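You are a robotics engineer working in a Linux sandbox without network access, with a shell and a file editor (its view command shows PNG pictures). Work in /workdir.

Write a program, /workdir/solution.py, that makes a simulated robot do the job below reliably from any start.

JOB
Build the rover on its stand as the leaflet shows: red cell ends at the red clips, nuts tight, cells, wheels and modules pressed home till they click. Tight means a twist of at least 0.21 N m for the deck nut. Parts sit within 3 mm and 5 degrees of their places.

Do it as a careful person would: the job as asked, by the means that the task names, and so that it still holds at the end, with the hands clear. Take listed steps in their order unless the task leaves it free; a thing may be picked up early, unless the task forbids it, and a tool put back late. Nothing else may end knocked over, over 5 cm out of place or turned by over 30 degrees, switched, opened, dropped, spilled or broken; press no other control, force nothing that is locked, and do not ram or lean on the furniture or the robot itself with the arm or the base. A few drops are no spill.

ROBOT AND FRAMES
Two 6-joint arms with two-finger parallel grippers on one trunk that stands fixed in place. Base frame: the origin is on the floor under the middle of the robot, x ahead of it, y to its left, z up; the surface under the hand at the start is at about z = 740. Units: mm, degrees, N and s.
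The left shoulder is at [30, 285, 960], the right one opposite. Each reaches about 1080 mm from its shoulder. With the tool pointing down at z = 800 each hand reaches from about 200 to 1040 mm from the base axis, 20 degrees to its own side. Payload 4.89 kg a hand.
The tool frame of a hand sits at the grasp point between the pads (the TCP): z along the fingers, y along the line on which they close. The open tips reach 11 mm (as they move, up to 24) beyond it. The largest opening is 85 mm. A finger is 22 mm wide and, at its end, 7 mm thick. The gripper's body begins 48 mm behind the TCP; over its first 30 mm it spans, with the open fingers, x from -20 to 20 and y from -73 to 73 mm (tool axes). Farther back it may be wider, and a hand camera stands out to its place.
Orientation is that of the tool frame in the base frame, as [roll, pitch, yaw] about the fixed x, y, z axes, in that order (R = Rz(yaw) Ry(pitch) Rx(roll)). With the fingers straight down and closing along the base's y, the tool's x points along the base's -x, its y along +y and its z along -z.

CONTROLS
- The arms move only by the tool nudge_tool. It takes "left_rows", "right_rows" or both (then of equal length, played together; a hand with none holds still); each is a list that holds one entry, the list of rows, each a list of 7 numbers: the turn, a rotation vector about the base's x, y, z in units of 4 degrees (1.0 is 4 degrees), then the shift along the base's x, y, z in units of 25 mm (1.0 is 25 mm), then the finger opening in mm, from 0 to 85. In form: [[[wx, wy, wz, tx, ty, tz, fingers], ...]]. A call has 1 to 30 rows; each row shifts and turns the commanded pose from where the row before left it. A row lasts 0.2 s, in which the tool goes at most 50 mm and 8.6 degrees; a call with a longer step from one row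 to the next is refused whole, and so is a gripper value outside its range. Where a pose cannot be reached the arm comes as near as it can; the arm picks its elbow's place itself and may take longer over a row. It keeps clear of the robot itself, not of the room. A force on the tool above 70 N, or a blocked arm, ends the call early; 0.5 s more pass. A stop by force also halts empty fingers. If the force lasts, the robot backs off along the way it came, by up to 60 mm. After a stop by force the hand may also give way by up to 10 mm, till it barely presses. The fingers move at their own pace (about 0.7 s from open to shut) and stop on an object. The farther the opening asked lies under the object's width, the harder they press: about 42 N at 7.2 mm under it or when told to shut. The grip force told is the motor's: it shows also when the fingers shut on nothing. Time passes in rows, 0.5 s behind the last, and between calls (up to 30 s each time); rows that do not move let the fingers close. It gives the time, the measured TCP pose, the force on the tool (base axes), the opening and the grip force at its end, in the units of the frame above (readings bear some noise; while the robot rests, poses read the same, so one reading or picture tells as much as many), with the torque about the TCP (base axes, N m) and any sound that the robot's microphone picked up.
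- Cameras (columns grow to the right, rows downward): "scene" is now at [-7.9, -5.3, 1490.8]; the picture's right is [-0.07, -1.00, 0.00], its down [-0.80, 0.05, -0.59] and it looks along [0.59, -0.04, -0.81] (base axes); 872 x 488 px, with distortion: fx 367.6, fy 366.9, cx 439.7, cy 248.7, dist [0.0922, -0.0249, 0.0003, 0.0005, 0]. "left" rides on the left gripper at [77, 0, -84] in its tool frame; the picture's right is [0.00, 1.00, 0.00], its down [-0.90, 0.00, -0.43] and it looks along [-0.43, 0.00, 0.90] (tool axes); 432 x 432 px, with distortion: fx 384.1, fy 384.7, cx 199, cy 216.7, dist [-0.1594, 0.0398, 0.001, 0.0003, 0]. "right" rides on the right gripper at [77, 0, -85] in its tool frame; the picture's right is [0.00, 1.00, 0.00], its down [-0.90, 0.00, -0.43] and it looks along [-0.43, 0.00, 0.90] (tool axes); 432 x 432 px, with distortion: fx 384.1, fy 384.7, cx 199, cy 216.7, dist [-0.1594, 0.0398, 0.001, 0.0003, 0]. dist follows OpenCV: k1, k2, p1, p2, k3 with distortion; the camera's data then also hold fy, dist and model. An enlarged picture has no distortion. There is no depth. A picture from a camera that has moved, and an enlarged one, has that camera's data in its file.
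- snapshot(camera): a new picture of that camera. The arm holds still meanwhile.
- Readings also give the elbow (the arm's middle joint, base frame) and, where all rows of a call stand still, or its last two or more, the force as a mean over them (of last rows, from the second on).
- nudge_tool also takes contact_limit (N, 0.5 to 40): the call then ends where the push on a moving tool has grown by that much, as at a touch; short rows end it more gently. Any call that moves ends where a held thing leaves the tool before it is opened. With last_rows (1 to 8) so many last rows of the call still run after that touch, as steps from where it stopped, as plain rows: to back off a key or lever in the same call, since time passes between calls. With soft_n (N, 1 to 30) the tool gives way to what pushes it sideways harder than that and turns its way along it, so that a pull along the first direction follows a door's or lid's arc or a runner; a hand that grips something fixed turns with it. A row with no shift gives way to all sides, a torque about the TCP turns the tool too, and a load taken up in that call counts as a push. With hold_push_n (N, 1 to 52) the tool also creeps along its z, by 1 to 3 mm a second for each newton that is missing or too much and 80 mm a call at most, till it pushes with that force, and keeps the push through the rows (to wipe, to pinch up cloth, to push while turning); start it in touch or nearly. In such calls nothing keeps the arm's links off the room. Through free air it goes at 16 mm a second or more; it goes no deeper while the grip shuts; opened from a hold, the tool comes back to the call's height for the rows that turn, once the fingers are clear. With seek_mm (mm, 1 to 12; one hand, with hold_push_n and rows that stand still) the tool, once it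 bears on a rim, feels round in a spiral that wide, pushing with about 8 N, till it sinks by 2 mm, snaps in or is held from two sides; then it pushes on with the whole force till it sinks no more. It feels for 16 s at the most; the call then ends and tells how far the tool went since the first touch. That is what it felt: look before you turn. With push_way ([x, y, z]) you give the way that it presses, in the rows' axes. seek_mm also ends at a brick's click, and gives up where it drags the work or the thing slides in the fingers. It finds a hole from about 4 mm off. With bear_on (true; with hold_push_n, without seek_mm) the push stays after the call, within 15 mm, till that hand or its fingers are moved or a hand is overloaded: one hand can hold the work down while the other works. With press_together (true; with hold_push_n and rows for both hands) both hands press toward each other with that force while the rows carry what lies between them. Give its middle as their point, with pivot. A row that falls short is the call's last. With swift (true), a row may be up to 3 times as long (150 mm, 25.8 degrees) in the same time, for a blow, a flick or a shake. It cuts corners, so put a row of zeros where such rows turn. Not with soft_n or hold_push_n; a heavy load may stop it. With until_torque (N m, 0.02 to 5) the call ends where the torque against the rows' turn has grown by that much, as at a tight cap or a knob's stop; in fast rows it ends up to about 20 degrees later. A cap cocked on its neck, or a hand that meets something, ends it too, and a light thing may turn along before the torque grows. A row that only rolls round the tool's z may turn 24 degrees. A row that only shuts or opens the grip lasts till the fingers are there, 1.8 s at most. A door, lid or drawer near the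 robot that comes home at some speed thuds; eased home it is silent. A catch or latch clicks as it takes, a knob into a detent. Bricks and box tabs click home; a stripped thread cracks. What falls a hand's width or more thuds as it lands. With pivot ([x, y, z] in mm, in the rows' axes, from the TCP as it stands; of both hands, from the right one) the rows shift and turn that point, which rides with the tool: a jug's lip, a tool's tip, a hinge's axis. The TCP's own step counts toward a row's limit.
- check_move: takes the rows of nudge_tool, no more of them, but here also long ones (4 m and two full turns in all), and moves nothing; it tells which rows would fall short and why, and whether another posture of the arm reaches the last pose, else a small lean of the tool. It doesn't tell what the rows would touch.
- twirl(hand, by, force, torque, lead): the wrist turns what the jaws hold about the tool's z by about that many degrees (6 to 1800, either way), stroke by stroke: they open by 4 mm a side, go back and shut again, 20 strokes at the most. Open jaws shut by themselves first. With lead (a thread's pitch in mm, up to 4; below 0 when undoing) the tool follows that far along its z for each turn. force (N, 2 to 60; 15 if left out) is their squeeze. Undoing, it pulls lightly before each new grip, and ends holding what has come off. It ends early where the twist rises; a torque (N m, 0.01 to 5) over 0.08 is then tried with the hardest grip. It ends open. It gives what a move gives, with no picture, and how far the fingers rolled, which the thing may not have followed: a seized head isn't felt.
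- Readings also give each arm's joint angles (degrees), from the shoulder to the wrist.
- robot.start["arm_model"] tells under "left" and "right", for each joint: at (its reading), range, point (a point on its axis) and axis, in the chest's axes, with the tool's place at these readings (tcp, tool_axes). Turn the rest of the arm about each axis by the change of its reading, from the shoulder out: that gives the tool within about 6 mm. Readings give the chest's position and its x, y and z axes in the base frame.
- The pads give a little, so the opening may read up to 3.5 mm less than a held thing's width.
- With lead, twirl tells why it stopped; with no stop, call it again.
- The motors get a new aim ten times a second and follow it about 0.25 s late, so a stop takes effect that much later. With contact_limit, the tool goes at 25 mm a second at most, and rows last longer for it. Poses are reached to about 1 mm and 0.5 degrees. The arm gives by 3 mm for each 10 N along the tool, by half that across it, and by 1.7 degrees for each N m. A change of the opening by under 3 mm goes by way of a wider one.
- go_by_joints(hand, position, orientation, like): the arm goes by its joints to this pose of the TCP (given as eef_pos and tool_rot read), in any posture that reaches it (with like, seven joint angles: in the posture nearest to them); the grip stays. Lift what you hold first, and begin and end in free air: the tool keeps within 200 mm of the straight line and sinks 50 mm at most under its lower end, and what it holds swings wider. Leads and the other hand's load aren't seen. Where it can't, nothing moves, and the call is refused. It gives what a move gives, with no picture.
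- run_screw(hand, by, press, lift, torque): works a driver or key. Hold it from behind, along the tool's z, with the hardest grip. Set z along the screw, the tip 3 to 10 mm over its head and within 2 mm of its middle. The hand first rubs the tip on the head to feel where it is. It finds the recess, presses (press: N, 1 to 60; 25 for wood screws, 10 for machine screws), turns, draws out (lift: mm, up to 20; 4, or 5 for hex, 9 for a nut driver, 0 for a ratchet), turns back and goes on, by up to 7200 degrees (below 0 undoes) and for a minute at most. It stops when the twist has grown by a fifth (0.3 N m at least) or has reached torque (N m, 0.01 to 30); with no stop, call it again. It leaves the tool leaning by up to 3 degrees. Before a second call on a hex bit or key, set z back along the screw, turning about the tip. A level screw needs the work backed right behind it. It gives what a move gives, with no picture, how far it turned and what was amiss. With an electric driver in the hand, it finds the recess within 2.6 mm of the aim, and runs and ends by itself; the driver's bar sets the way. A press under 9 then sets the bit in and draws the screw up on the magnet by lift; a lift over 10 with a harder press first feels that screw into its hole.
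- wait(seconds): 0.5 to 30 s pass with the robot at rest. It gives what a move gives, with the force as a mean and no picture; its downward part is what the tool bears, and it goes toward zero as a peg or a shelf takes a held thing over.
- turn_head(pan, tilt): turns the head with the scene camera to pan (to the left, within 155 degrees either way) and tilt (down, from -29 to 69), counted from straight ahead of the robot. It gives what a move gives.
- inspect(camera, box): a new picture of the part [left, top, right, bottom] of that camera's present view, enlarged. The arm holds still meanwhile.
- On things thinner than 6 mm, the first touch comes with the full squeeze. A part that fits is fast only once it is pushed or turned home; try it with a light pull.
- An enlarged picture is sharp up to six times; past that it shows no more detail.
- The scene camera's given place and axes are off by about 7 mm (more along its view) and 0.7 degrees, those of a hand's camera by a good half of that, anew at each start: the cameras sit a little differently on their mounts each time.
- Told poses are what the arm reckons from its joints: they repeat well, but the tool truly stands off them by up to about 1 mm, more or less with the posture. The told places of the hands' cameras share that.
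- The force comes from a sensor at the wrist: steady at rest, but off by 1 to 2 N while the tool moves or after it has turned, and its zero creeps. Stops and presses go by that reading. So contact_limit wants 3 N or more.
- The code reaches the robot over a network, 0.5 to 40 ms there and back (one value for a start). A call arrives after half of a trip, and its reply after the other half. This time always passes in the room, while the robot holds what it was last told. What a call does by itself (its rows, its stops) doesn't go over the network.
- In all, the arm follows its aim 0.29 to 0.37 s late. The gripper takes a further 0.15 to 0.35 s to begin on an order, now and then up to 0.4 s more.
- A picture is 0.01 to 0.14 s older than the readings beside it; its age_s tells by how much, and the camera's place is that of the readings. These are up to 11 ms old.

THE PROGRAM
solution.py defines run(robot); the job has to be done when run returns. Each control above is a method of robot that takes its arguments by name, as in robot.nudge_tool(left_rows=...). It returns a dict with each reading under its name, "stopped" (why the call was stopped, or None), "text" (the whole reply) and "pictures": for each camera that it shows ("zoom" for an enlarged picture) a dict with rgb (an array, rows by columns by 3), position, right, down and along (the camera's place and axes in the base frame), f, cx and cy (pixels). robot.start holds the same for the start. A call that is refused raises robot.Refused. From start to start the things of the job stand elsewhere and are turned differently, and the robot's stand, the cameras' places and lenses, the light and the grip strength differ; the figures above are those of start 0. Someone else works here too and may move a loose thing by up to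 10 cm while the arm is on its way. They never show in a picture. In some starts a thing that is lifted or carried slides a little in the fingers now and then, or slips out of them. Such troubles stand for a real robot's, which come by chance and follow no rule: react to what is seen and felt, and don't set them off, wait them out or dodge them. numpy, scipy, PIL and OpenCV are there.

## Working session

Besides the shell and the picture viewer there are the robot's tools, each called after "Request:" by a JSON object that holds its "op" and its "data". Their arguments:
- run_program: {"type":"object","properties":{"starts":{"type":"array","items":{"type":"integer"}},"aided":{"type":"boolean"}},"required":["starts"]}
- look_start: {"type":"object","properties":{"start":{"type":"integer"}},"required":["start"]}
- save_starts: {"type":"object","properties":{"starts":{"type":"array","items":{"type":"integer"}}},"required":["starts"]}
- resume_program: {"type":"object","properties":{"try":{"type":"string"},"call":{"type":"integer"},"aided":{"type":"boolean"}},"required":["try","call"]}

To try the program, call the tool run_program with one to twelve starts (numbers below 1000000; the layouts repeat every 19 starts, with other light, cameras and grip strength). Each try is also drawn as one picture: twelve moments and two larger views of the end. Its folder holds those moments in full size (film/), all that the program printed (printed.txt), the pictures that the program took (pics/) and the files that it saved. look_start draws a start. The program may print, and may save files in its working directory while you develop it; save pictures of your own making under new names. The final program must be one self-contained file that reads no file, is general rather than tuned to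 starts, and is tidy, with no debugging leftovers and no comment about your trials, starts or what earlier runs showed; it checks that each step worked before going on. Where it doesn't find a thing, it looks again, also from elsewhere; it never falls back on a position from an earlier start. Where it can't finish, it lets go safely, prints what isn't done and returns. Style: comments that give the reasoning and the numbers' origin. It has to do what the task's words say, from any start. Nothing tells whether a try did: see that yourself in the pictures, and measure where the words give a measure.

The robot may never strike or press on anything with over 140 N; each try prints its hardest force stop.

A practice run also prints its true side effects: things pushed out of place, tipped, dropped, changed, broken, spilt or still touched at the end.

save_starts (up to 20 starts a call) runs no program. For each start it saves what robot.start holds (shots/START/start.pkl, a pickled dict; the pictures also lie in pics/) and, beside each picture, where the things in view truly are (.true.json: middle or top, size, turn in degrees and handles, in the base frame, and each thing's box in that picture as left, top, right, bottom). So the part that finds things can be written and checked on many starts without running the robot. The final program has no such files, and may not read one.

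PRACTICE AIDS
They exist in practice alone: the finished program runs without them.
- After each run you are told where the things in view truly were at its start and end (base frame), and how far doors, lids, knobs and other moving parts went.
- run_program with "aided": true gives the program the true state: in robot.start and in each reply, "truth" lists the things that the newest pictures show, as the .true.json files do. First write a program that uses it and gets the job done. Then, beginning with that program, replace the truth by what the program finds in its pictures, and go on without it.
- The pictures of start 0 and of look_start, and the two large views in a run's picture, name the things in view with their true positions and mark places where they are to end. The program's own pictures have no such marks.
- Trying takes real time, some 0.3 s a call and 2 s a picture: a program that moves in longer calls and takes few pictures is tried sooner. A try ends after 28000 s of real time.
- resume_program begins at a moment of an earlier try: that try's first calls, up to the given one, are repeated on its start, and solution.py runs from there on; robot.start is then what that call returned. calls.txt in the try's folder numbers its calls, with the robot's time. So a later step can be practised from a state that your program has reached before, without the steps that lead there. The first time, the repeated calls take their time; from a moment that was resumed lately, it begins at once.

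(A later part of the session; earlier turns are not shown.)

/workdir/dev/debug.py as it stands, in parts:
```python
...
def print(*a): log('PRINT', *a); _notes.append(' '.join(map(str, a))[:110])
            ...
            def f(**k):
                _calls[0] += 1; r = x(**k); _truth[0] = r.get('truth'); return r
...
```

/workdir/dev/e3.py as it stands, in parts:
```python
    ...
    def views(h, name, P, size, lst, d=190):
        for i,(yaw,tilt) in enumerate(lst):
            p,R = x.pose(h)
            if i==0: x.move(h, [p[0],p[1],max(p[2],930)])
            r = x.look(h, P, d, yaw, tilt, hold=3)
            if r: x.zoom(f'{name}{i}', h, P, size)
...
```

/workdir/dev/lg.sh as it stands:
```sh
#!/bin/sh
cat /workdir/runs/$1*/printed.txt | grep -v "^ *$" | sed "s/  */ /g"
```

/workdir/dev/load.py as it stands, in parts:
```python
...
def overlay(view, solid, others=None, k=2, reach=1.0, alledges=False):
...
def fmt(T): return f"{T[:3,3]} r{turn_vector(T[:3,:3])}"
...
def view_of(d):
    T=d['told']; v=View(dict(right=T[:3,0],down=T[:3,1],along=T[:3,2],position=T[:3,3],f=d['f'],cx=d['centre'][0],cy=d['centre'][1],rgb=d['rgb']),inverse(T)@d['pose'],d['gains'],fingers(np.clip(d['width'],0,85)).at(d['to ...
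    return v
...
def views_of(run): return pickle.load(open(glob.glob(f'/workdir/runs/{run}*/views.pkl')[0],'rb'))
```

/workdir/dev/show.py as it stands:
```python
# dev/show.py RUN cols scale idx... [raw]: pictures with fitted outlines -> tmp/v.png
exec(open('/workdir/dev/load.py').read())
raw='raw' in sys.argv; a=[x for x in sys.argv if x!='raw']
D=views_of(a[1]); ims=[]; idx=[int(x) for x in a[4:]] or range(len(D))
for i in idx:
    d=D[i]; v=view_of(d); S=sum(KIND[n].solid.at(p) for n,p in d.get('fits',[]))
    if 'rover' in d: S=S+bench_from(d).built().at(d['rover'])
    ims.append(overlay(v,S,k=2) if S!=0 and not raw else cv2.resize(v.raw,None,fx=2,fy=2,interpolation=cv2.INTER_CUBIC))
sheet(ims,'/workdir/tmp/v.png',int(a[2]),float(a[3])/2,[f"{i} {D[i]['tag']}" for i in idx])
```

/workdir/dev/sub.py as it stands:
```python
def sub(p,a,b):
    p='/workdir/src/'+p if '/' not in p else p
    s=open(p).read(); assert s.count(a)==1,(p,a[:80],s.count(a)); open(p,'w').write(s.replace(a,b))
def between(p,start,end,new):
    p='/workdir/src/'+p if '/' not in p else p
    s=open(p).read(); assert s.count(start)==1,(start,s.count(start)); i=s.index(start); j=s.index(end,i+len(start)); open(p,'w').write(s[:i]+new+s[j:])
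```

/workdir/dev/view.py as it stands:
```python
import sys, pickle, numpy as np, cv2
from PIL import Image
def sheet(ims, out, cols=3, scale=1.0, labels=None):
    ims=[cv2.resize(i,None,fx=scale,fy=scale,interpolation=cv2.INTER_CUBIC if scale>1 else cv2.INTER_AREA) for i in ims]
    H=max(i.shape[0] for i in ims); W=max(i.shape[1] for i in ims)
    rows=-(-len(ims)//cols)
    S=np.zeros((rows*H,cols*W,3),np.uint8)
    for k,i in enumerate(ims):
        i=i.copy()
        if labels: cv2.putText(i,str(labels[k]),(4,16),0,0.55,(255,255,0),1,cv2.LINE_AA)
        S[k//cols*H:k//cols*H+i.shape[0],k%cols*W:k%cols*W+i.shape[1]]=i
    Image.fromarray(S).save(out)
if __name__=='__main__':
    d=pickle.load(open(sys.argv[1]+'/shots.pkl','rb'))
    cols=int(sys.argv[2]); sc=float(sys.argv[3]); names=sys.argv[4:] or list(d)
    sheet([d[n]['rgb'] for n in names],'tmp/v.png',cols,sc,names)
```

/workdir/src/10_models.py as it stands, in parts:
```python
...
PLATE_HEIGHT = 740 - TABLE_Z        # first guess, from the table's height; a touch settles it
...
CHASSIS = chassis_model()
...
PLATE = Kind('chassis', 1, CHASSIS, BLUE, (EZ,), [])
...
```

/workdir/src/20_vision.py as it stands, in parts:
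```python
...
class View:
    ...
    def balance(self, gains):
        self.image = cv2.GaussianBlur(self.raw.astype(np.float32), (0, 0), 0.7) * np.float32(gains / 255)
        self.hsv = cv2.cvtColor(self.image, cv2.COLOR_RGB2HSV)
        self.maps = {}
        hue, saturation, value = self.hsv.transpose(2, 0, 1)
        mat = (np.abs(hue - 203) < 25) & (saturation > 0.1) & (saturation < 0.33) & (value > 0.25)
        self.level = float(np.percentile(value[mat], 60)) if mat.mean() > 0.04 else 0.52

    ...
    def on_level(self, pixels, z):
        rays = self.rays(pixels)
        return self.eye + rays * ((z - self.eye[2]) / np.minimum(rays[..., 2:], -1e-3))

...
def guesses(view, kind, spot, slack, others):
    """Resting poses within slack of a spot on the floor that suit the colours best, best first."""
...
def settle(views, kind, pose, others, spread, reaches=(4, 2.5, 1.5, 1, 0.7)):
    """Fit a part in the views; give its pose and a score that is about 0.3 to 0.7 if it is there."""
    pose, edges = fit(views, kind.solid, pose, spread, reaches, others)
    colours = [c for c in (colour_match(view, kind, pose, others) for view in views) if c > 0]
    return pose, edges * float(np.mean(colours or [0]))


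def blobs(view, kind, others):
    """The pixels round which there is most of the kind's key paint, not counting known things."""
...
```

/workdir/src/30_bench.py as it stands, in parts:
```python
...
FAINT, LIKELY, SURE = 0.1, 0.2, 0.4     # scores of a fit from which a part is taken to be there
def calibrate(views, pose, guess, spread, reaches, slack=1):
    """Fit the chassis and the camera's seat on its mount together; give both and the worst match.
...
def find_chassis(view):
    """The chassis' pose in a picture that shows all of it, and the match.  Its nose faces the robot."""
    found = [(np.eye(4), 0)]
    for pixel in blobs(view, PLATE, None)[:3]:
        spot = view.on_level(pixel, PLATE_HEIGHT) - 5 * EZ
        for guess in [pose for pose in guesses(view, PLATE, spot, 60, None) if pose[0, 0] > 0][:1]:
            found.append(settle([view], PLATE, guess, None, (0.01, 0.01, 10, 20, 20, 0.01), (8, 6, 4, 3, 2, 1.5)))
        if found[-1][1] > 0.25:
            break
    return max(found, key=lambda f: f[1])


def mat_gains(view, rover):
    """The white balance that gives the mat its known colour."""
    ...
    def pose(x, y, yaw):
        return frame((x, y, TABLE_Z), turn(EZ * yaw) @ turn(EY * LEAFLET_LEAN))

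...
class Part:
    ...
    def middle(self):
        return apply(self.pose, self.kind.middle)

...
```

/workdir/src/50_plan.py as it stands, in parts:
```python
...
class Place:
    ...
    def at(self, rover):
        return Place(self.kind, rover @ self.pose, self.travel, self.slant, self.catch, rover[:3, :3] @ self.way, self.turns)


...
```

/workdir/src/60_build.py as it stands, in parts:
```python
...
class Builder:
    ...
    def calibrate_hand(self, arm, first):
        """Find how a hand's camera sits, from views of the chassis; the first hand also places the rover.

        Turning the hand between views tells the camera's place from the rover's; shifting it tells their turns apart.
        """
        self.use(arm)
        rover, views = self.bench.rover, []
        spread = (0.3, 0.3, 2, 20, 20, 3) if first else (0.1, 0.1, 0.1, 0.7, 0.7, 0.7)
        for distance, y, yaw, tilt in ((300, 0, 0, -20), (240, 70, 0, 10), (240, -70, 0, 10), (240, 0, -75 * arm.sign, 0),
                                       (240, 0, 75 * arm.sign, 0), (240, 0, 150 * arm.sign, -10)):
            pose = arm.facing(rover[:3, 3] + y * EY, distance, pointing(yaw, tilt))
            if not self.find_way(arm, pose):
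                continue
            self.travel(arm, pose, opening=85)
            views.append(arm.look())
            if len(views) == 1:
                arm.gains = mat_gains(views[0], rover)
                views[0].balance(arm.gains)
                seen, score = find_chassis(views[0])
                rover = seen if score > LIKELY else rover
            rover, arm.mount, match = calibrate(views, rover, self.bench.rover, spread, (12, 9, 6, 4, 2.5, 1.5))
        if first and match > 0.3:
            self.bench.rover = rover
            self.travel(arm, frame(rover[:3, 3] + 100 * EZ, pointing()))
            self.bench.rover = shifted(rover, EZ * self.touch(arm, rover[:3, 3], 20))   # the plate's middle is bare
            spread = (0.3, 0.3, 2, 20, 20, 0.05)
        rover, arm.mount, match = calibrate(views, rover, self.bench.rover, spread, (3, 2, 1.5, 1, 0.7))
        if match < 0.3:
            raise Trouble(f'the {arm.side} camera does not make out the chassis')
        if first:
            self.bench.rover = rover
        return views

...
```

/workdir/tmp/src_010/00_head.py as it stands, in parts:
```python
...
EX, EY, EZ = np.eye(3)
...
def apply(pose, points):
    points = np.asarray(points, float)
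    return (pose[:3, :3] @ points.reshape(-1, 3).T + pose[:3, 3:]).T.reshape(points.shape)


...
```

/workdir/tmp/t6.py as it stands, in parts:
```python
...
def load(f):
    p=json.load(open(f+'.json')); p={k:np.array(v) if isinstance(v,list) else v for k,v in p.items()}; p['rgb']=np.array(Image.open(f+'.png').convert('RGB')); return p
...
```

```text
start 27: the program ran to its end; ended at 98 s after 39 calls; force stops 0; side effects: none; picture: runs/011_start27/film.png
truly, at the start (base frame, mm): gear motor middle [450.0, 263.0, 760.0], turned 90.0 degrees; gear motor middle [450.0, -63.0, 760.0], turned 90.0 degrees; gear motor middle [505.0, 263.0, 760.0], turned 90.0 degrees; gear motor middle [505.0, -63.0, 760.0], turned 90.0 degrees; deck spacer middle [616.0, 288.0, 760.0], turned -109.0 degrees; deck spacer middle [373.0, 250.0, 750.0], turned -178.0 degrees; top deck middle [685.0, -170.0, 765.0], turned 0.0 degrees; rover wheel middle [470.0, 375.0, 758.0], turned -90.0 degrees; rover wheel middle [382.0, -141.0, 757.0], turned 104.0 degrees; rover wheel middle [470.0, 465.0, 758.0], turned -90.0 degrees; rover wheel middle [470.0, -265.0, 758.0], turned -90.0 degrees; battery cell middle [697.0, 180.0, 759.0], turned 155.0 degrees; deck nut middle [581.0, -38.0, 757.0], turned 12.0 degrees; battery cell middle [665.0, 310.0, 759.0], turned 92.0 degrees; deck nut middle [619.0, -115.0, 757.0], turned -20.0 degrees; controller board middle [488.0, 186.0, 760.0], turned 118.0 degrees
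truly, at the end (base frame, mm): gear motor middle [450.0, 263.0, 760.0], turned 90.0 degrees; gear motor middle [450.0, -62.0, 760.0], turned 90.0 degrees; gear motor middle [505.0, 263.0, 760.0], turned 90.0 degrees; gear motor middle [505.0, -62.0, 760.0], turned 90.0 degrees; deck spacer middle [616.0, 288.0, 760.0], turned -109.0 degrees; deck spacer middle [373.0, 250.0, 750.0], turned -178.0 degrees; top deck middle [685.0, -170.0, 765.0], turned 0.0 degrees; rover wheel middle [470.0, 375.0, 758.0], turned -90.0 degrees; rover wheel middle [382.0, -141.0, 757.0], turned 104.0 degrees; rover wheel middle [470.0, 465.0, 758.0], turned -90.0 degrees; rover wheel middle [470.0, -265.0, 758.0], turned -90.0 degrees; battery cell middle [696.0, 178.0, 759.0], turned 155.0 degrees; deck nut middle [581.0, -38.0, 757.0], turned 12.0 degrees; battery cell middle [663.0, 310.0, 759.0], turned 92.0 degrees; deck nut middle [619.0, -115.0, 757.0], turned -20.0 degrees; controller board middle [488.0, 186.0, 760.0], turned 118.0 degrees
                                                                                                                                                                                                                                                                                                                                                                                                                                                                                                                                                                                                                                                                                                                                                                                                                                                                                                                                                                                                                                                                                                                                                                                                                                                                                                                                                                                                     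                                                                                                                                                                                                                                                                                                                                                                                                                                                                                                                                                                                                                                                                                                                                                                                                                                                                                                                                                                                                                                                                                                                                                           
MISSING [] weak [('spacer', 0.22)]

start 28: the program ran to its end; ended at 90 s after 37 calls; force stops 0; side effects: none; picture: runs/011_start28/film.png
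truly, at the start (base frame, mm): gear motor middle [400.0, 112.0, 760.0], turned 90.0 degrees; gear motor middle [400.0, -213.0, 760.0], turned 90.0 degrees; gear motor middle [455.0, 112.0, 760.0], turned 90.0 degrees; gear motor middle [455.0, -213.0, 760.0], turned 90.0 degrees; deck spacer middle [338.0, 158.0, 760.0], turned 167.0 degrees; deck spacer middle [385.0, -95.0, 760.0], turned -102.0 degrees; top deck middle [635.0, -320.0, 765.0], turned 0.0 degrees; rover wheel middle [455.0, 196.0, 758.0], turned 25.0 degrees; rover wheel middle [331.0, -287.0, 757.0], turned 89.0 degrees; rover wheel middle [420.0, 315.0, 758.0], turned -90.0 degrees; rover wheel middle [420.0, -415.0, 758.0], turned -90.0 degrees; battery cell middle [703.0, 134.0, 753.0], turned -90.0 degrees; deck nut middle [539.0, -155.0, 757.0], turned 167.0 degrees; battery cell middle [577.0, 37.0, 759.0], turned 81.0 degrees; deck nut middle [501.0, -237.0, 757.0], turned 43.0 degrees; controller board middle [594.0, 170.0, 760.0], turned -114.0 degrees
truly, at the end (base frame, mm): gear motor middle [400.0, 112.0, 760.0], turned 90.0 degrees; gear motor middle [400.0, -213.0, 760.0], turned 90.0 degrees; gear motor middle [455.0, 113.0, 760.0], turned 90.0 degrees; gear motor middle [455.0, -213.0, 760.0], turned 90.0 degrees; deck spacer middle [338.0, 158.0, 760.0], turned 167.0 degrees; deck spacer middle [385.0, -95.0, 760.0], turned -102.0 degrees; top deck middle [635.0, -320.0, 765.0], turned 0.0 degrees; rover wheel middle [455.0, 196.0, 758.0], turned 25.0 degrees; rover wheel middle [331.0, -287.0, 757.0], turned 89.0 degrees; rover wheel middle [420.0, 315.0, 758.0], turned -90.0 degrees; rover wheel middle [420.0, -415.0, 758.0], turned -90.0 degrees; battery cell middle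 [703.0, 134.0, 753.0], turned -90.0 degrees; deck nut middle [539.0, -155.0, 757.0], turned 167.0 degrees; battery cell middle [577.0, 37.0, 759.0], turned 81.0 degrees; deck nut middle [501.0, -237.0, 757.0], turned 43.0 degrees; controller board middle [594.0, 170.0, 760.0], turned -114.0 degrees
                                                                                                                                                                                                                                                                                                                                                                                                                                                                                                                                                                                                                                                                                                                                                                                                                                                                                                                                                                                                                                                                                                                                                                                                                                                                                                                                                                                                                                                                                                                                                                                                                                                                                                                                                                                                                                                                                                                                                                                                                                                                                                                                                                                   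                                                                                                                                                                                                                                                                                                                                                                                             
MISSING [] weak []

start 29: the program ran to its end; ended at 94 s after 37 calls; force stops 0; side effects: none; picture: runs/011_start29/film.png
truly, at the start (base frame, mm): gear motor middle [350.0, 113.0, 760.0], turned 90.0 degrees; gear motor middle [350.0, -213.0, 760.0], turned 90.0 degrees; gear motor middle [405.0, 113.0, 760.0], turned 90.0 degrees; gear motor middle [405.0, -213.0, 760.0], turned 90.0 degrees; deck spacer middle [293.0, -35.0, 760.0], turned 142.0 degrees; deck spacer middle [457.0, 38.0, 760.0], turned 43.0 degrees; top deck middle [585.0, -320.0, 765.0], turned 0.0 degrees; rover wheel middle [408.0, 199.0, 758.0], turned 91.0 degrees; rover wheel middle [370.0, -325.0, 758.0], turned -90.0 degrees; rover wheel middle [370.0, 315.0, 758.0], turned -90.0 degrees; rover wheel middle [370.0, -415.0, 758.0], turned -90.0 degrees; battery cell middle [589.0, 130.0, 759.0], turned -90.0 degrees; deck nut middle [476.0, -161.0, 757.0], turned -177.0 degrees; battery cell middle [559.0, 50.0, 759.0], turned 166.0 degrees; deck nut middle [507.0, -257.0, 757.0], turned -69.0 degrees; controller board middle [296.0, 186.0, 760.0], turned -174.0 degrees
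truly, at the end (base frame, mm): gear motor middle [350.0, 113.0, 760.0], turned 90.0 degrees; gear motor middle [350.0, -213.0, 760.0], turned 90.0 degrees; gear motor middle [405.0, 113.0, 760.0], turned 90.0 degrees; gear motor middle [405.0, -213.0, 760.0], turned 90.0 degrees; deck spacer middle [293.0, -35.0, 760.0], turned 142.0 degrees; deck spacer middle [457.0, 38.0, 760.0], turned 43.0 degrees; top deck middle [585.0, -320.0, 765.0], turned 0.0 degrees; rover wheel middle [408.0, 199.0, 758.0], turned 91.0 degrees; rover wheel middle [370.0, -325.0, 758.0], turned -90.0 degrees; rover wheel middle [370.0, 315.0, 758.0], turned -90.0 degrees; rover wheel middle [370.0, -415.0, 758.0], turned -90.0 degrees; battery cell middle [589.0, 130.0, 759.0], turned -90.0 degrees; deck nut middle [476.0, -161.0, 757.0], turned -177.0 degrees; battery cell middle [559.0, 52.0, 759.0], turned 166.0 degrees; deck nut middle [507.0, -257.0, 757.0], turned -69.0 degrees; controller board middle [296.0, 186.0, 760.0], turned -174.0 degrees
                                                                                                                                                                                                                                                                                                                                                                                                                                                                                                                                                                                                                                                                                                                                                                                                                                                                                                                                                                                                                                                                                                                                                                                                                                                                                                                                                                                                    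                                                                                                                                                                                                                                                                                                                                                                                                                                                                                                                                                                                                                                                                                                                                                                                                                                                                                                                                                                                                                                                                                                                                                                            
MISSING [] weak []

start 30: the program ran to its end; ended at 89 s after 37 calls; force stops 0; side effects: none; picture: runs/011_start30/film.png
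truly, at the start (base frame, mm): gear motor middle [500.0, 213.0, 760.0], turned 89.0 degrees; gear motor middle [500.0, -113.0, 760.0], turned 91.0 degrees; gear motor middle [555.0, 213.0, 760.0], turned 89.0 degrees; gear motor middle [555.0, -113.0, 760.0], turned 91.0 degrees; deck spacer middle [744.0, 2.0, 760.0], turned 42.0 degrees; deck spacer middle [663.0, 163.0, 760.0], turned -35.0 degrees; top deck middle [735.0, -220.0, 765.0], turned 0.0 degrees; rover wheel middle [520.0, 325.0, 758.0], turned -90.0 degrees; rover wheel middle [520.0, -225.0, 758.0], turned -90.0 degrees; rover wheel middle [520.0, 415.0, 758.0], turned -90.0 degrees; rover wheel middle [571.0, -419.0, 748.0], turned -10.0 degrees; battery cell middle [739.0, 230.0, 759.0], turned -90.0 degrees; deck nut middle [668.0, -188.0, 757.0], turned -72.0 degrees; battery cell middle [714.0, 124.0, 759.0], turned 174.0 degrees; deck nut middle [600.0, -205.0, 757.0], turned -66.0 degrees; controller board middle [715.0, 330.0, 760.0], turned -90.0 degrees
truly, at the end (base frame, mm): gear motor middle [500.0, 212.0, 760.0], turned 89.0 degrees; gear motor middle [500.0, -113.0, 760.0], turned 91.0 degrees; gear motor middle [555.0, 212.0, 760.0], turned 89.0 degrees; gear motor middle [555.0, -113.0, 760.0], turned 91.0 degrees; deck spacer middle [744.0, 2.0, 760.0], turned 42.0 degrees; deck spacer middle [663.0, 163.0, 760.0], turned -35.0 degrees; top deck middle [735.0, -220.0, 765.0], turned 0.0 degrees; rover wheel middle [520.0, 325.0, 758.0], turned -90.0 degrees; rover wheel middle [520.0, -225.0, 758.0], turned -90.0 degrees; rover wheel middle [520.0, 415.0, 758.0], turned -90.0 degrees; rover wheel middle [571.0, -419.0, 748.0], turned -10.0 degrees; battery cell middle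 [739.0, 230.0, 759.0], turned -90.0 degrees; deck nut middle [668.0, -188.0, 757.0], turned -72.0 degrees; battery cell middle [714.0, 126.0, 759.0], turned 174.0 degrees; deck nut middle [600.0, -205.0, 757.0], turned -66.0 degrees; controller board middle [715.0, 330.0, 760.0], turned -90.0 degrees
                                                                                                                                                                                                                                                                                                                                                                                                                                                                                                                                                                                                                                                                                                                                                                                                                                                                                                                                                                                                                                                                                                                                                                                                                                                                                                                                                                                                                                                                                                                                                                                                                                                                                                                                                                                                                                                                                                                                                                                                                                                                                                                                                                                 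                                                                                                                                                                                                                                                                                                                                                                                               
MISSING [] weak []

start 33: the program ran to its end; ended at 88 s after 37 calls; force stops 0; side effects: none; picture: runs/011_start33/film.png
truly, at the start (base frame, mm): gear motor middle [400.0, 163.0, 760.0], turned 89.0 degrees; gear motor middle [400.0, -163.0, 760.0], turned 91.0 degrees; gear motor middle [455.0, 163.0, 760.0], turned 89.0 degrees; gear motor middle [455.0, -163.0, 760.0], turned 91.0 degrees; deck spacer middle [316.0, 289.0, 747.0], turned 84.0 degrees; deck spacer middle [670.0, 254.0, 760.0], turned 127.0 degrees; top deck middle [635.0, -270.0, 765.0], turned 0.0 degrees; rover wheel middle [420.0, 275.0, 758.0], turned -90.0 degrees; rover wheel middle [420.0, -275.0, 758.0], turned -90.0 degrees; rover wheel middle [420.0, 365.0, 758.0], turned -90.0 degrees; rover wheel middle [450.0, -466.0, 748.0], turned 178.0 degrees; battery cell middle [639.0, 180.0, 759.0], turned -90.0 degrees; deck nut middle [496.0, -133.0, 757.0], turned -8.0 degrees; battery cell middle [576.0, 129.0, 759.0], turned 180.0 degrees; deck nut middle [535.0, -210.0, 757.0], turned -90.0 degrees; controller board middle [615.0, 280.0, 760.0], turned -90.0 degrees
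truly, at the end (base frame, mm): gear motor middle [400.0, 163.0, 760.0], turned 89.0 degrees; gear motor middle [400.0, -163.0, 760.0], turned 91.0 degrees; gear motor middle [455.0, 163.0, 760.0], turned 89.0 degrees; gear motor middle [455.0, -163.0, 760.0], turned 91.0 degrees; deck spacer middle [316.0, 289.0, 747.0], turned 84.0 degrees; deck spacer middle [670.0, 254.0, 760.0], turned 127.0 degrees; top deck middle [635.0, -270.0, 765.0], turned 0.0 degrees; rover wheel middle [420.0, 275.0, 758.0], turned -90.0 degrees; rover wheel middle [420.0, -275.0, 758.0], turned -90.0 degrees; rover wheel middle [420.0, 365.0, 758.0], turned -90.0 degrees; rover wheel middle [450.0, -466.0, 748.0], turned 178.0 degrees; battery cell middle [639.0, 180.0, 759.0], turned -90.0 degrees; deck nut middle [496.0, -133.0, 757.0], turned -8.0 degrees; battery cell middle [576.0, 131.0, 759.0], turned 180.0 degrees; deck nut middle [535.0, -210.0, 757.0], turned -90.0 degrees; controller board middle [615.0, 280.0, 760.0], turned -90.0 degrees
                                                                                                                                                                                                                                                                                                                                                                                                                                                                                                                                                                                                                                                                                                                                                                                                                                                                                                                                                                                                                                                                                                                                                                                                                                                                                                                                                                                                    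                                                                                                                                                                                                                                                                                                                                                                                                                                                                                                                                                                                                                                                                                                                                                                                                                                                                                                                                                                                                                                                                                                                                                                            
MISSING [] weak []

start 35: the program ran to its end; ended at 91 s after 37 calls; force stops 0; side effects: none; picture: runs/011_start35/film.png
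truly, at the start (base frame, mm): gear motor middle [500.0, 163.0, 760.0], turned 89.0 degrees; gear motor middle [500.0, -163.0, 760.0], turned 91.0 degrees; gear motor middle [555.0, 163.0, 760.0], turned 89.0 degrees; gear motor middle [555.0, -163.0, 760.0], turned 91.0 degrees; deck spacer middle [497.0, -110.0, 760.0], turned 117.0 degrees; deck spacer middle [570.0, 95.0, 760.0], turned -11.0 degrees; top deck middle [735.0, -270.0, 765.0], turned 0.0 degrees; rover wheel middle [418.0, 236.0, 754.0], turned -60.0 degrees; rover wheel middle [475.0, -239.0, 758.0], turned 78.0 degrees; rover wheel middle [520.0, 365.0, 758.0], turned -90.0 degrees; rover wheel middle [520.0, -365.0, 758.0], turned -90.0 degrees; battery cell middle [740.0, 217.0, 759.0], turned -27.0 degrees; deck nut middle [655.0, -97.0, 757.0], turned 160.0 degrees; battery cell middle [684.0, 180.0, 759.0], turned -90.0 degrees; deck nut middle [621.0, -148.0, 757.0], turned 58.0 degrees; controller board middle [736.0, 89.0, 760.0], turned 3.0 degrees
truly, at the end (base frame, mm): gear motor middle [500.0, 163.0, 760.0], turned 89.0 degrees; gear motor middle [500.0, -162.0, 760.0], turned 91.0 degrees; gear motor middle [555.0, 163.0, 760.0], turned 89.0 degrees; gear motor middle [555.0, -162.0, 760.0], turned 91.0 degrees; deck spacer middle [497.0, -110.0, 760.0], turned 117.0 degrees; deck spacer middle [570.0, 95.0, 760.0], turned -11.0 degrees; top deck middle [735.0, -270.0, 765.0], turned 0.0 degrees; rover wheel middle [418.0, 236.0, 754.0], turned -60.0 degrees; rover wheel middle [475.0, -239.0, 758.0], turned 78.0 degrees; rover wheel middle [520.0, 365.0, 758.0], turned -90.0 degrees; rover wheel middle [520.0, -365.0, 758.0], turned -90.0 degrees; battery cell middle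 [741.0, 219.0, 759.0], turned -27.0 degrees; deck nut middle [655.0, -97.0, 757.0], turned 160.0 degrees; battery cell middle [684.0, 180.0, 759.0], turned -90.0 degrees; deck nut middle [621.0, -148.0, 757.0], turned 58.0 degrees; controller board middle [736.0, 89.0, 760.0], turned 3.0 degrees
                                                                                                                                                                                                                                                                                                                                                                                                                                                                                                                                                                                                                                                                                                                                                                                                                                                                                                                                                                                                                                                                                                                                                                                                                                                                                                                                                                                                                                                                                                                                                                                                                                                                                                                                                                                                                                                                                                                                                                                                                                                                                                                                                                                      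                                                                                                                                                                                                                                                                                                                                                                                          
MISSING [] weak []

start 36: the program ran to its end; ended at 34 s after 18 calls; force stops 0; side effects: none; picture: runs/011_start36/film.png
truly, at the start (base frame, mm): gear motor middle [400.0, 212.0, 760.0], turned 90.0 degrees; gear motor middle [400.0, -113.0, 760.0], turned 90.0 degrees; gear motor middle [455.0, 212.0, 760.0], turned 90.0 degrees; gear motor middle [455.0, -113.0, 760.0], turned 90.0 degrees; deck spacer middle [679.0, -46.0, 760.0], turned 154.0 degrees; deck spacer middle [316.0, 428.0, 747.0], turned -93.0 degrees; top deck middle [635.0, -220.0, 765.0], turned 0.0 degrees; rover wheel middle [420.0, 325.0, 758.0], turned -90.0 degrees; rover wheel middle [420.0, -225.0, 758.0], turned -90.0 degrees; rover wheel middle [420.0, 415.0, 758.0], turned -90.0 degrees; rover wheel middle [420.0, -315.0, 758.0], turned -90.0 degrees; battery cell middle [616.0, 139.0, 759.0], turned 30.0 degrees; deck nut middle [566.0, -35.0, 757.0], turned -49.0 degrees; battery cell middle [604.0, 263.0, 759.0], turned 127.0 degrees; deck nut middle [491.0, -172.0, 757.0], turned -26.0 degrees; controller board middle [497.0, 294.0, 760.0], turned 102.0 degrees
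truly, at the end (base frame, mm): gear motor middle [400.0, 212.0, 760.0], turned 90.0 degrees; gear motor middle [400.0, -113.0, 760.0], turned 90.0 degrees; gear motor middle [455.0, 212.0, 760.0], turned 90.0 degrees; gear motor middle [455.0, -113.0, 760.0], turned 90.0 degrees; deck spacer middle [679.0, -46.0, 760.0], turned 154.0 degrees; deck spacer middle [316.0, 428.0, 747.0], turned -93.0 degrees; top deck middle [635.0, -220.0, 765.0], turned 0.0 degrees; rover wheel middle [420.0, 325.0, 758.0], turned -90.0 degrees; rover wheel middle [420.0, -225.0, 758.0], turned -90.0 degrees; rover wheel middle [420.0, 415.0, 758.0], turned -90.0 degrees; rover wheel middle [420.0, -315.0, 758.0], turned -90.0 degrees; battery cell middle [616.0, 139.0, 759.0], turned 30.0 degrees; deck nut middle [566.0, -35.0, 757.0], turned -49.0 degrees; battery cell middle [604.0, 263.0, 759.0], turned 127.0 degrees; deck nut middle [491.0, -172.0, 757.0], turned -26.0 degrees; controller board middle [497.0, 294.0, 760.0], turned 102.0 degrees
                                                                                                                                                                                                                                                                                                                                                                                                                                                                                                                                                                                                                                                                                                                                                                                                                                                                                                                                                                                                                                                                                                                                                                                                                                                                                                                                                                                                    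                                                                                                                                                                                                                                                                                                                                                                                                                                                                                                                                                                                                                                                                                                                                                                                                                                                                                                                                                                                                                          
TROUBLE the left camera does not make out the chassis
MISSING ['deck', 'motor', 'cell', 'controller', 'line sensor', 'sonar', 'beacon', 'wheel', 'nut', 'spacer'] we
```

```bash
cd /workdir; mkdir -p benches; for s in 19 20 21 22 26 27 28 29 30 33 35; do cp runs/011_start$s/bench.pkl benches/$((s%19)).pkl; done; dev/lg.sh 011_start36 | cut -c1-220; python3 dev/show.py 011_start36 3 0.8 raw
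```

```text
[13 28s c9] calibrate 1 [533.69 64.94 779.51] r[ 0.1 -0.11 0.97] mount [ 0.17 3.06 -11.27] r[ 0.14 -0.23 -0.16] 0.12
[17 35s c11] calibrate 2 [539.39 72.01 782.64] r[0.06 0.21 0.32] mount [-0.34 3.94 -4.4 ] r[-0.66 0.2 -0.19] 0.09
[20 41s c13] calibrate 3 [535.2 76.36 782.02] r[-0.29 0.45 0. ] mount [-0.64 -2.56 -3.94] r[-1.17 0.6 0.35] 0.12
[24 48s c15] calibrate 4 [536.17 73.98 782.27] r[-0.45 0.42 -0.01] mount [-3.41 -0.32 -4.31] r[-0.93 0.69 0.38] 0.11
[30 59s c17] calibrate 5 [534.95 73.62 782.7 ] r[-0.52 0.04 0. ] mount [-3.8 -2.66 -5.37] r[-1.24 0.66 0.37] 0.1
[30 70s c17] calibrate 5 [535.35 73.25 782.22] r[-0.34 0.36 -0.01] mount [-3.25 -0.96 -4.71] r[-0.92 0.55 0.34] 0.11
[30 70s c17] PRINT TROUBLE the left camera does not make out the chassis
[30 70s c17] PRINT MISSING ['deck', 'motor', 'cell', 'controller', 'line sensor', 'sonar', 'beacon', 'wheel', 'nut', 'spacer'] weak []
[30 77s c18] end
TROUBLE the left camera does not make out the chassis
MISSING ['deck', 'motor', 'cell', 'controller', 'line sensor', 'sonar', 'beacon', 'wheel', 'nut', 'spacer'] we
```

View /workdir/tmp/v.png

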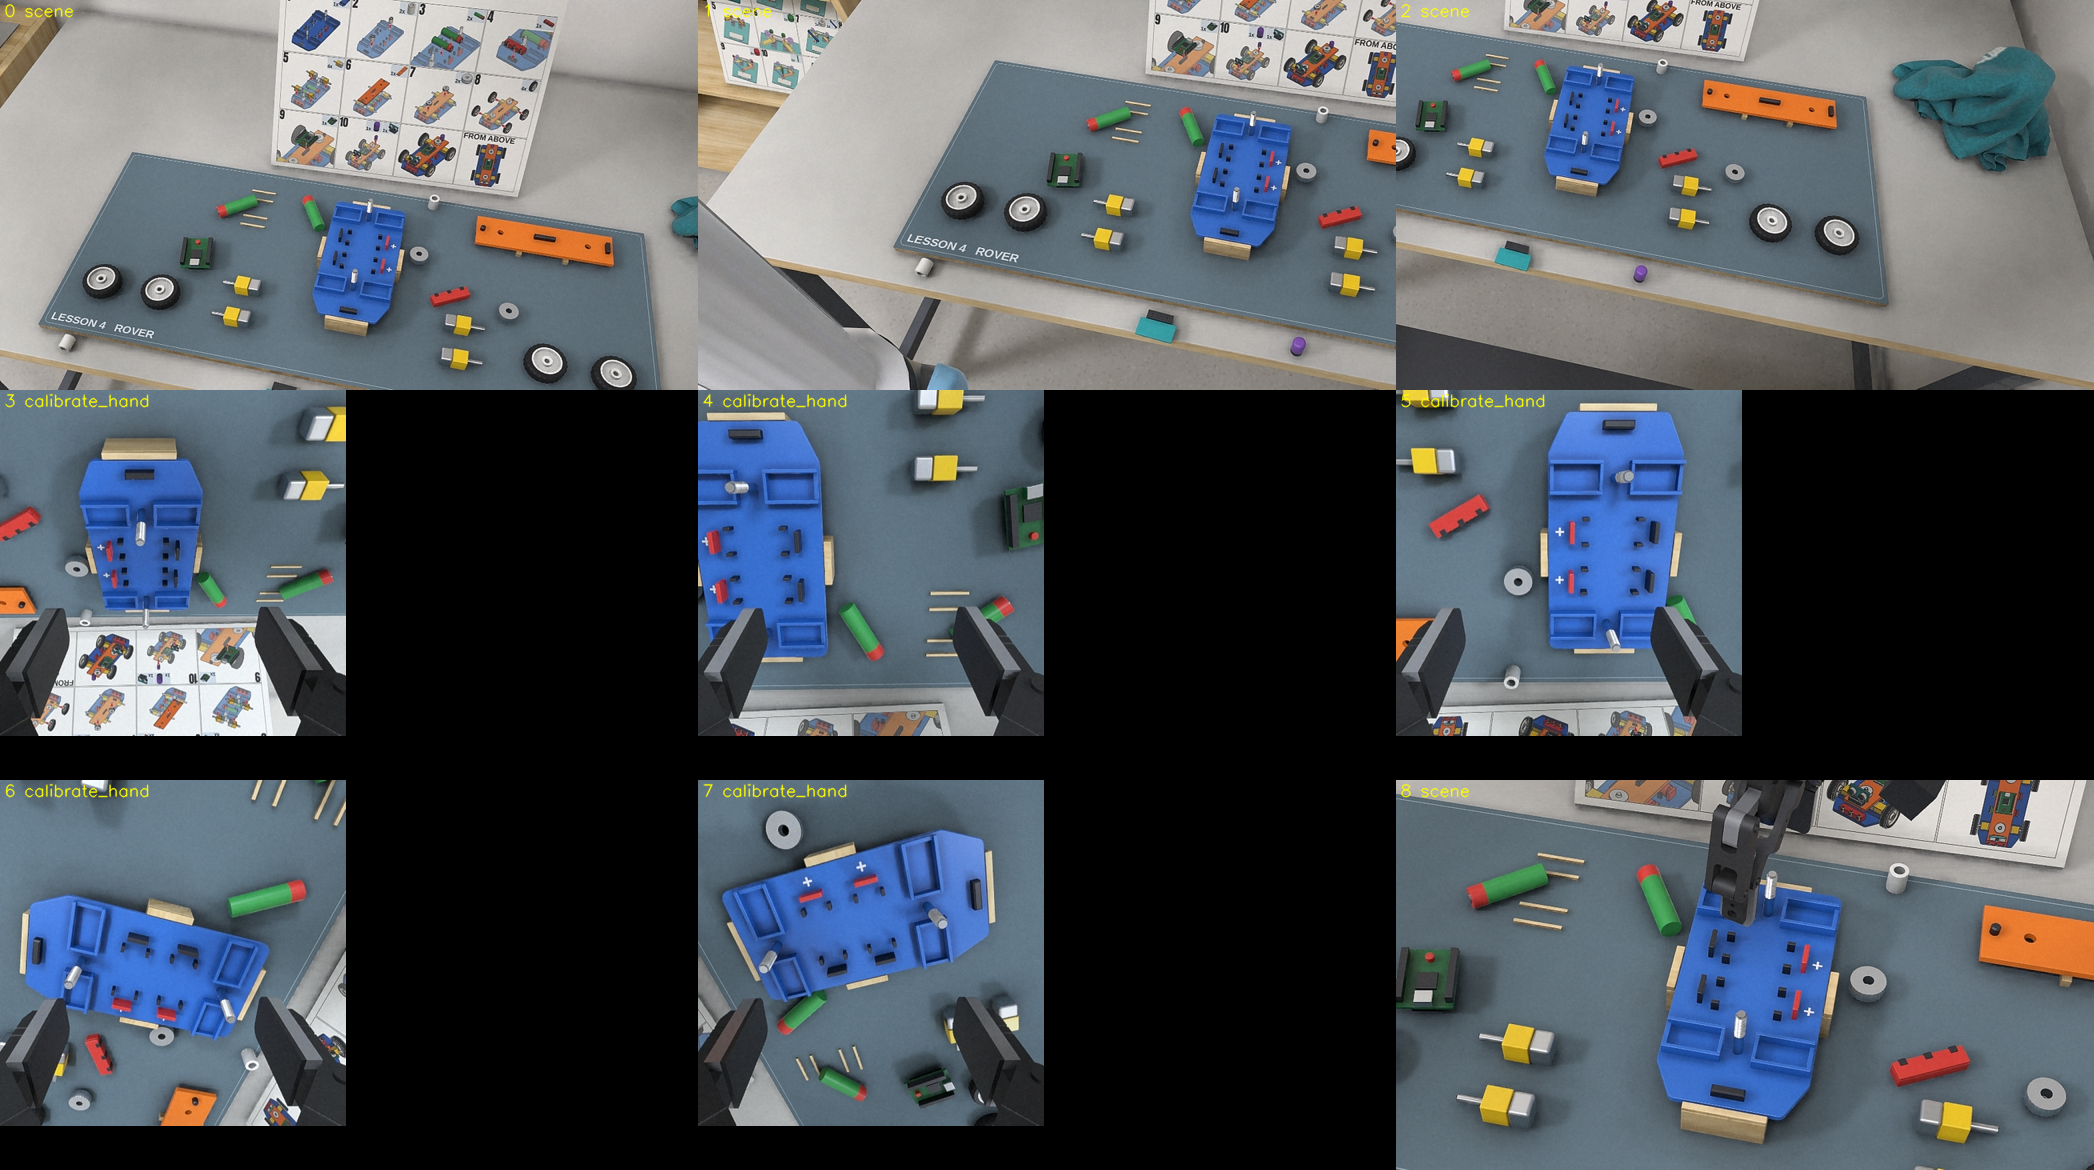

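```bash
cd /workdir; export OMP_NUM_THREADS=1; cat > tmp/t.py <<'EOF'
exec(open('/workdir/dev/load.py').read())
D=views_of('011_start36')
d=D[0]; d['pose']=d['told']; v=view_of(d); print('scene',[ (fmt(p),s) for p,s in [find_chassis(v)]], fmt(D[3]['before']['rover']))
d=D[3]; d['pose']=d['told']; v=view_of(d); g=mat_gains(v,d['before']['rover']); print(g); v.balance(g)
px=blobs(v,PLATE,None)[:3]; print(px)
ims=[]
for pixel in px:
    spot = v.on_level(pixel, PLATE_HEIGHT) - 5 * EZ; print('spot',spot)
    for guess in guesses(v, PLATE, spot, 60, None):
        p,s=settle([v], PLATE, guess, None, (0.01, 0.01, 10, 20, 20, 0.01), (8, 6, 4, 3, 2, 1.5)); print(fmt(guess),'->',fmt(p),s)
        ims.append(overlay(v,CHASSIS.at(p)))
sheet(ims[:3],'/workdir/tmp/v.png',3,0.7,['']*3)
EOF
python3 tmp/t.py; for s in 19 20 21 22 26 27 28 29 30 33 35; do dev/lg.sh 011_start$s | grep calibrate | sed -n '1p;6p' | cut -c1-150; done
```

```text
scene [('[535.61  66.67 781.  ] r[0.   0.   0.15]', 0.45104945649332534)] [535.61  66.67 781.  ] r[0.   0.   0.15]
[1.04 0.99 0.97]
[[188.9  234.05]
 [143.74 136.22]
 [208.97 136.22]]
spot [557.04  58.7  776.  ]
[522.15  51.02 781.  ] r[  0.   0. 180.] -> [526.94  51.59 781.  ] r[  0.    -0.   179.65] 0.12774368232918729
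[514.78  52.07 781.  ] r[0. 0. 0.] -> [524.66  51.65 781.  ] r[ 0.   -0.   -0.43] 0.15059033935846575
spot [453.84  28.85 776.  ]
[552.83  31.98 781.  ] r[  0.   0. -18.] -> [553.03  31.98 781.  ] r[  0.    -0.   -16.76] 0.025722474334564135
[533.32  40.55 781.  ] r[  0.   0. 180.] -> [532.75  40.6  781.  ] r[  0.    -0.   179.72] 0.02626896336554922
spot [453.87  74.7  776.  ]
[553.26  44.97 781.  ] r[0. 0. 6.] -> [553.31  49.29 781.  ] r[-0.    0.    4.35] 0.04385966578445431
[533.53  41.85 781.  ] r[  -0.   -0. -168.] -> [531.89  47.25 781.  ] r[  -0.     -0.   -173.65] 0.040132262916207556
[14 24s c9] calibrate 1 [588.21 -0.13 781.64] r[ 0.02 0.21 -0.19] mount [ 0.24 -1.82 3.23] r[-0.48 -0. -0.06] 0.62
[41 66s c21] calibrate 5 [585.57 0.41 780.9 ] r[-0.15 0.13 -0.03] mount [ 0.58 -3.06 1.5 ] r[-0.31 0.06 -0.15] 0.6
[12 33s c9] calibrate 1 [685.16 -46.76 780.97] r[-0.07 0.13 0.23] mount [ 0.68 -0.22 -1.31] r[-0.36 0.15 0.15] 0.56
[32 76s c19] calibrate 6 [685.33 -50.12 781.04] r[-0.01 0.06 0.07] mount [-2.95 1.5 -2.08] r[-0.16 0.22 0.38] 0.55
[13 32s c9] calibrate 1 [ 533.67 -100.16 780.79] r[0.02 0.1 0.1 ] mount [-0.53 0.54 -1.17] r[-0.31 -0.08 -0.02] 0.59
[33 80s c19] calibrate 6 [535.03 -99.82 780.91] r[0.01 0.14 0.06] mount [-0.81 3.17 -0.56] r[-0.04 0.03 0.16] 0.57
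[14 31s c9] calibrate 1 [633.59 -51.79 780.38] r[-0. 0.21 -0.43] mount [-0.07 0.86 -5.71] r[-0.64 0.01 -0. ] 0.65
[42 91s c21] calibrate 5 [634.81 -49.55 780.69] r[0.13 0.26 0.16] mount [-0.71 2.69 -4.7 ] r[-0.52 0.53 -0.34] 0.64
[13 24s c9] calibrate 1 [640.32 48.47 781.45] r[0.08 0.35 0.17] mount [ 0.12 -0.45 4.26] r[-0.94 -0.14 -0.15] 0.54
[41 68s c21] calibrate 5 [633.71 49.98 780.69] r[ 0.21 0.23 -0.03] mount [ 0.79 -1. 0.53] r[-0.2 -0.01 0.19] 0.62
[14 33s c9] calibrate 1 [585.39 97.82 780.83] r[ 0.05 0.21 -0.1 ] mount [0.98 0.92 0.57] r[-0.63 -0.02 -0.13] 0.58
[32 75s c19] calibrate 6 [584.04 98.93 781.7 ] r[ 0.09 0.29 -0.08] mount [ 1.03 2. -0.87] r[-0.31 0.14 -0.01] 0.55
[13 28s c9] calibrate 1 [562.83 -48.87 782.04] r[ 0.06 1.04 -0.47] mount [ 0.45 -2.34 7.38] r[-2.75 -0.08 -0.15] 0.24
[41 82s c21] calibrate 5 [534.96 -48.99 780.09] r[ 0.29 0.1 -0.01] mount [ 0.52 -4.94 -3.67] r[-0.47 -0.14 -0.24] 0.64
[14 29s c9] calibrate 1 [489.33 -46.86 780.62] r[-0.05 0.12 0.03] mount [ 0.08 0.35 -4.32] r[-0.36 0.1 0.1 ] 0.62
[42 90s c21] calibrate 5 [484.59 -50.3 780.8 ] r[-0.05 0.2 -0.07] mount [-3.72 -1.09 -7.65] r[-0.07 0.16 0.25] 0.61
[12 22s c9] calibrate 1 [643.2 49.4 780.44] r[-0.02 0.08 -0.5 ] mount [ 0.42 1.48 -3.09] r[-0.32 0.1 -0. ] 0.65
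[39 63s c21] calibrate 5 [635.69 50.51 780.5 ] r[0.05 0.12 0.01] mount [-1.35 -2.03 -8.45] r[-0.04 0.66 -0.15] 0.63
[12 22s c9] calibrate 1 [538.69 -2.22 781.29] r[0. 0.14 0.13] mount [-0.22 -0.76 1.55] r[-0.36 -0.05 0.03] 0.62
[38 63s c21] calibrate 5 [535.17 0.18 780.6 ] r[0.08 0.13 0. ] mount [ 1.88 -2.25 -0.7 ] r[-0.13 -0.01 0.23] 0.6
[12 33s c9] calibrate 1 [637.15 1.46 781.05] r[-0.02 0.11 0.2 ] mount [-0.52 -0.02 0.71] r[-0.29 -0.03 0.08] 0.62
[41 99s c21] calibrate 5 [634.99 0.62 780.7 ] r[0.21 0.24 0.09] mount [-2.78 0.21 -0.73] r[0.06 0.2 0.39] 0.6
```

View /workdir/tmp/v.png

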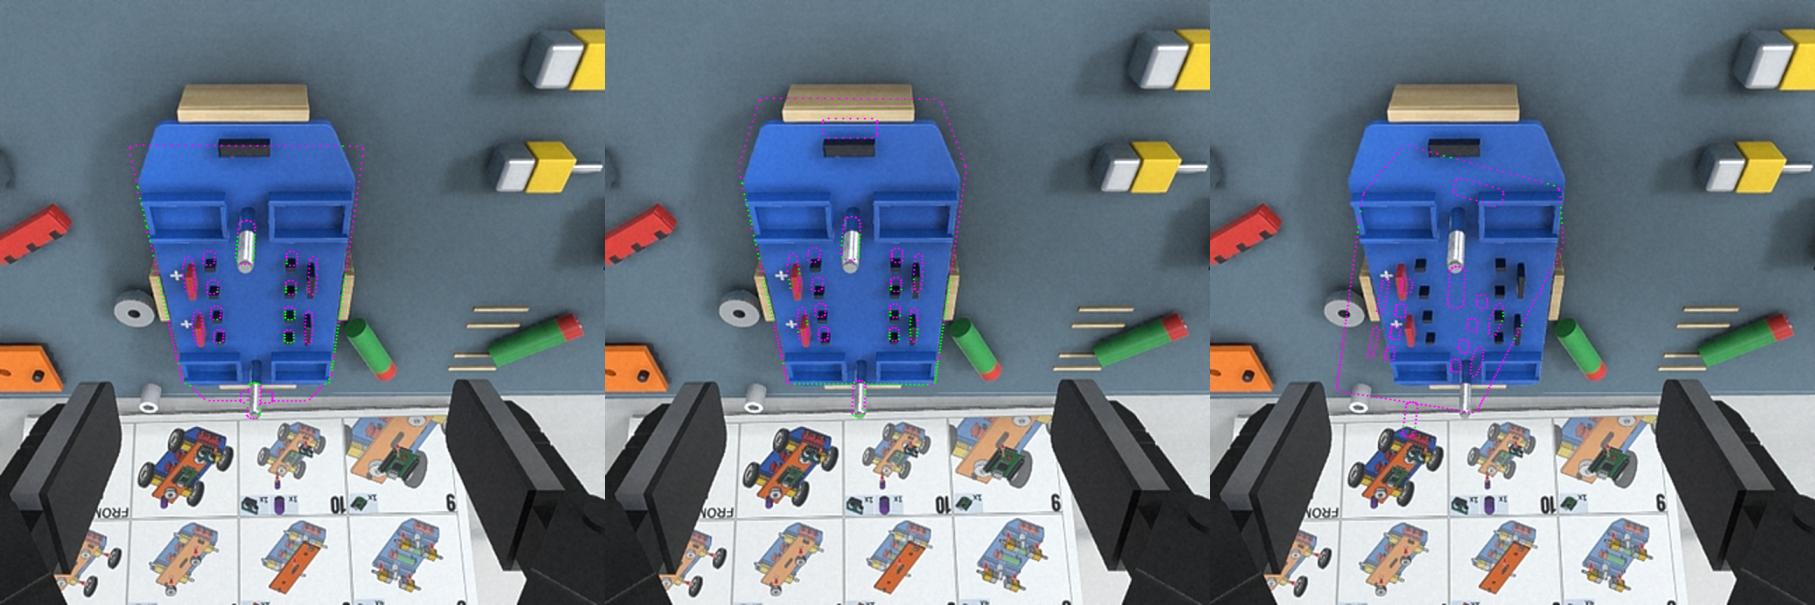

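```bash
cd /workdir; export OMP_NUM_THREADS=1; cat > tmp/ed.py <<'EOF'
exec(open('/workdir/dev/sub.py').read())
between('30_bench.py',"        for guess in [pose for pose in guesses(view, PLATE","    return max(found, key=lambda f: f[1])",'''        for slack in (60, 25):                          # its looks change with its place, so search again from the find
            for guess in [pose for pose in guesses(view, PLATE, spot, slack, None) if pose[0, 0] > 0][:1]:
                found.append(settle([view], PLATE, guess, None, (0.01, 0.01, 10, 20, 20, 0.01), (12, 8, 6, 4, 3, 2, 1.5)))
                spot = apply(found[-1][0], (*PLATE.middle[:2], -5))
        if found[-1][1] > 0.25:
            break
''')
between('60_build.py',"            if len(views) == 1:\n                arm.gains","        if first and match > 0.3:",'''            if len(views) == 1:
                arm.gains = mat_gains(views[0], rover)
                views[0].balance(arm.gains)
            if match < SURE:                            # no good fit so far: start afresh from this view
                for view in views:
                    view.pose = view.told
                seen, score = find_chassis(views[-1])
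                rover = seen if score > FAINT else self.bench.rover
            rover, arm.mount, match = calibrate(views, rover, self.bench.rover, spread, (12, 9, 6, 4, 2.5, 1.5))
''')
sub('60_build.py',"rover, views = self.bench.rover, []","rover, views, match = self.bench.rover, [], 0")
EOF
python3 tmp/ed.py; cat > tmp/t.py <<'EOF'
exec(open('/workdir/dev/load.py').read())
for run in sys.argv[1:]:
    D=views_of(run); out=[]
    for i,d in enumerate(D):
        if d['tag']=='calibrate_hand' and d['side']==[e for e in D if 'side' in e][0]['side'] or i==0:
            d['pose']=d['told']; v=view_of(d); 
            if i: v.balance(mat_gains(v,d['before']['rover']))
            t=time.time(); p,s=find_chassis(v); out.append(f'{p[:2,3].round().astype(int)} {s:.2f}')
    print(run,*out,f'{time.time()-t:.1f}s')
EOF
python3 tmp/t.py 011_start{36,28,19,20,21,22} > tmp/f1.txt & python3 tmp/t.py 011_start{26,27,29,30,33,35} > tmp/f2.txt; wait; cat tmp/f1.txt tmp/f2.txt
```

```text
011_start36 [536  67] 0.45 [535  52] 0.29 [534  52] 0.34 [534  52] 0.33 [536  53] 0.24 [535  50] 0.28 1.1s
011_start28 [557 -42] 0.45 [539 -49] 0.49 [538 -48] 0.38 [539 -49] 0.40 [536 -46] 0.38 [536 -52] 0.31 1.0s
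011_start19 [577   4] 0.32 [588   0] 0.48 [587  -1] 0.44 [587   0] 0.48 [585  -2] 0.47 [587   2] 0.48 1.0s
011_start20 [679 -36] 0.29 [684 -48] 0.39 [684 -48] 0.42 [684 -49] 0.37 [683 -51] 0.32 [687 -48] 0.32 [688 -51] 0.29 1.0s
011_start21 [ 536 -109] 0.43 [532 -99] 0.40 [532 -99] 0.48 [532 -99] 0.41 [ 534 -103] 0.39 [535 -96] 0.41 [538 -98] 0.34 1.0s
011_start22 [627 -53] 0.46 [632 -52] 0.23 [631 -51] 0.34 [632 -51] 0.31 [636 -53] 0.23 [633 -47] 0.21 2.1s
011_start26 [647  51] 0.39 [634  49] 0.56 [634  49] 0.52 [633  49] 0.54 [633  50] 0.55 [634  50] 0.55 1.1s
011_start27 [597 113] 0.40 [581  97] 0.37 [581  98] 0.46 [581  97] 0.47 [582 101] 0.43 [585  96] 0.41 [588  99] 0.39 1.0s
011_start29 [481 -45] 0.45 [489 -47] 0.32 [488 -47] 0.24 [487 -48] 0.25 [483 -47] 0.20 [488 -52] 0.20 2.1s
011_start30 [651  56] 0.53 [642  49] 0.33 [639  49] 0.27 [640  49] 0.25 [636  46] 0.20 [638  54] 0.19 2.1s
011_start33 [535  -6] 0.42 [537  -2] 0.53 [537  -1] 0.55 [536  -2] 0.52 [538   1] 0.53 [534  -2] 0.54 1.1s
011_start35 [639  -7] 0.34 [635   2] 0.52 [635   3] 0.52 [635   2] 0.50 [633   1] 0.50 [637   1] 0.49 1.1s
```

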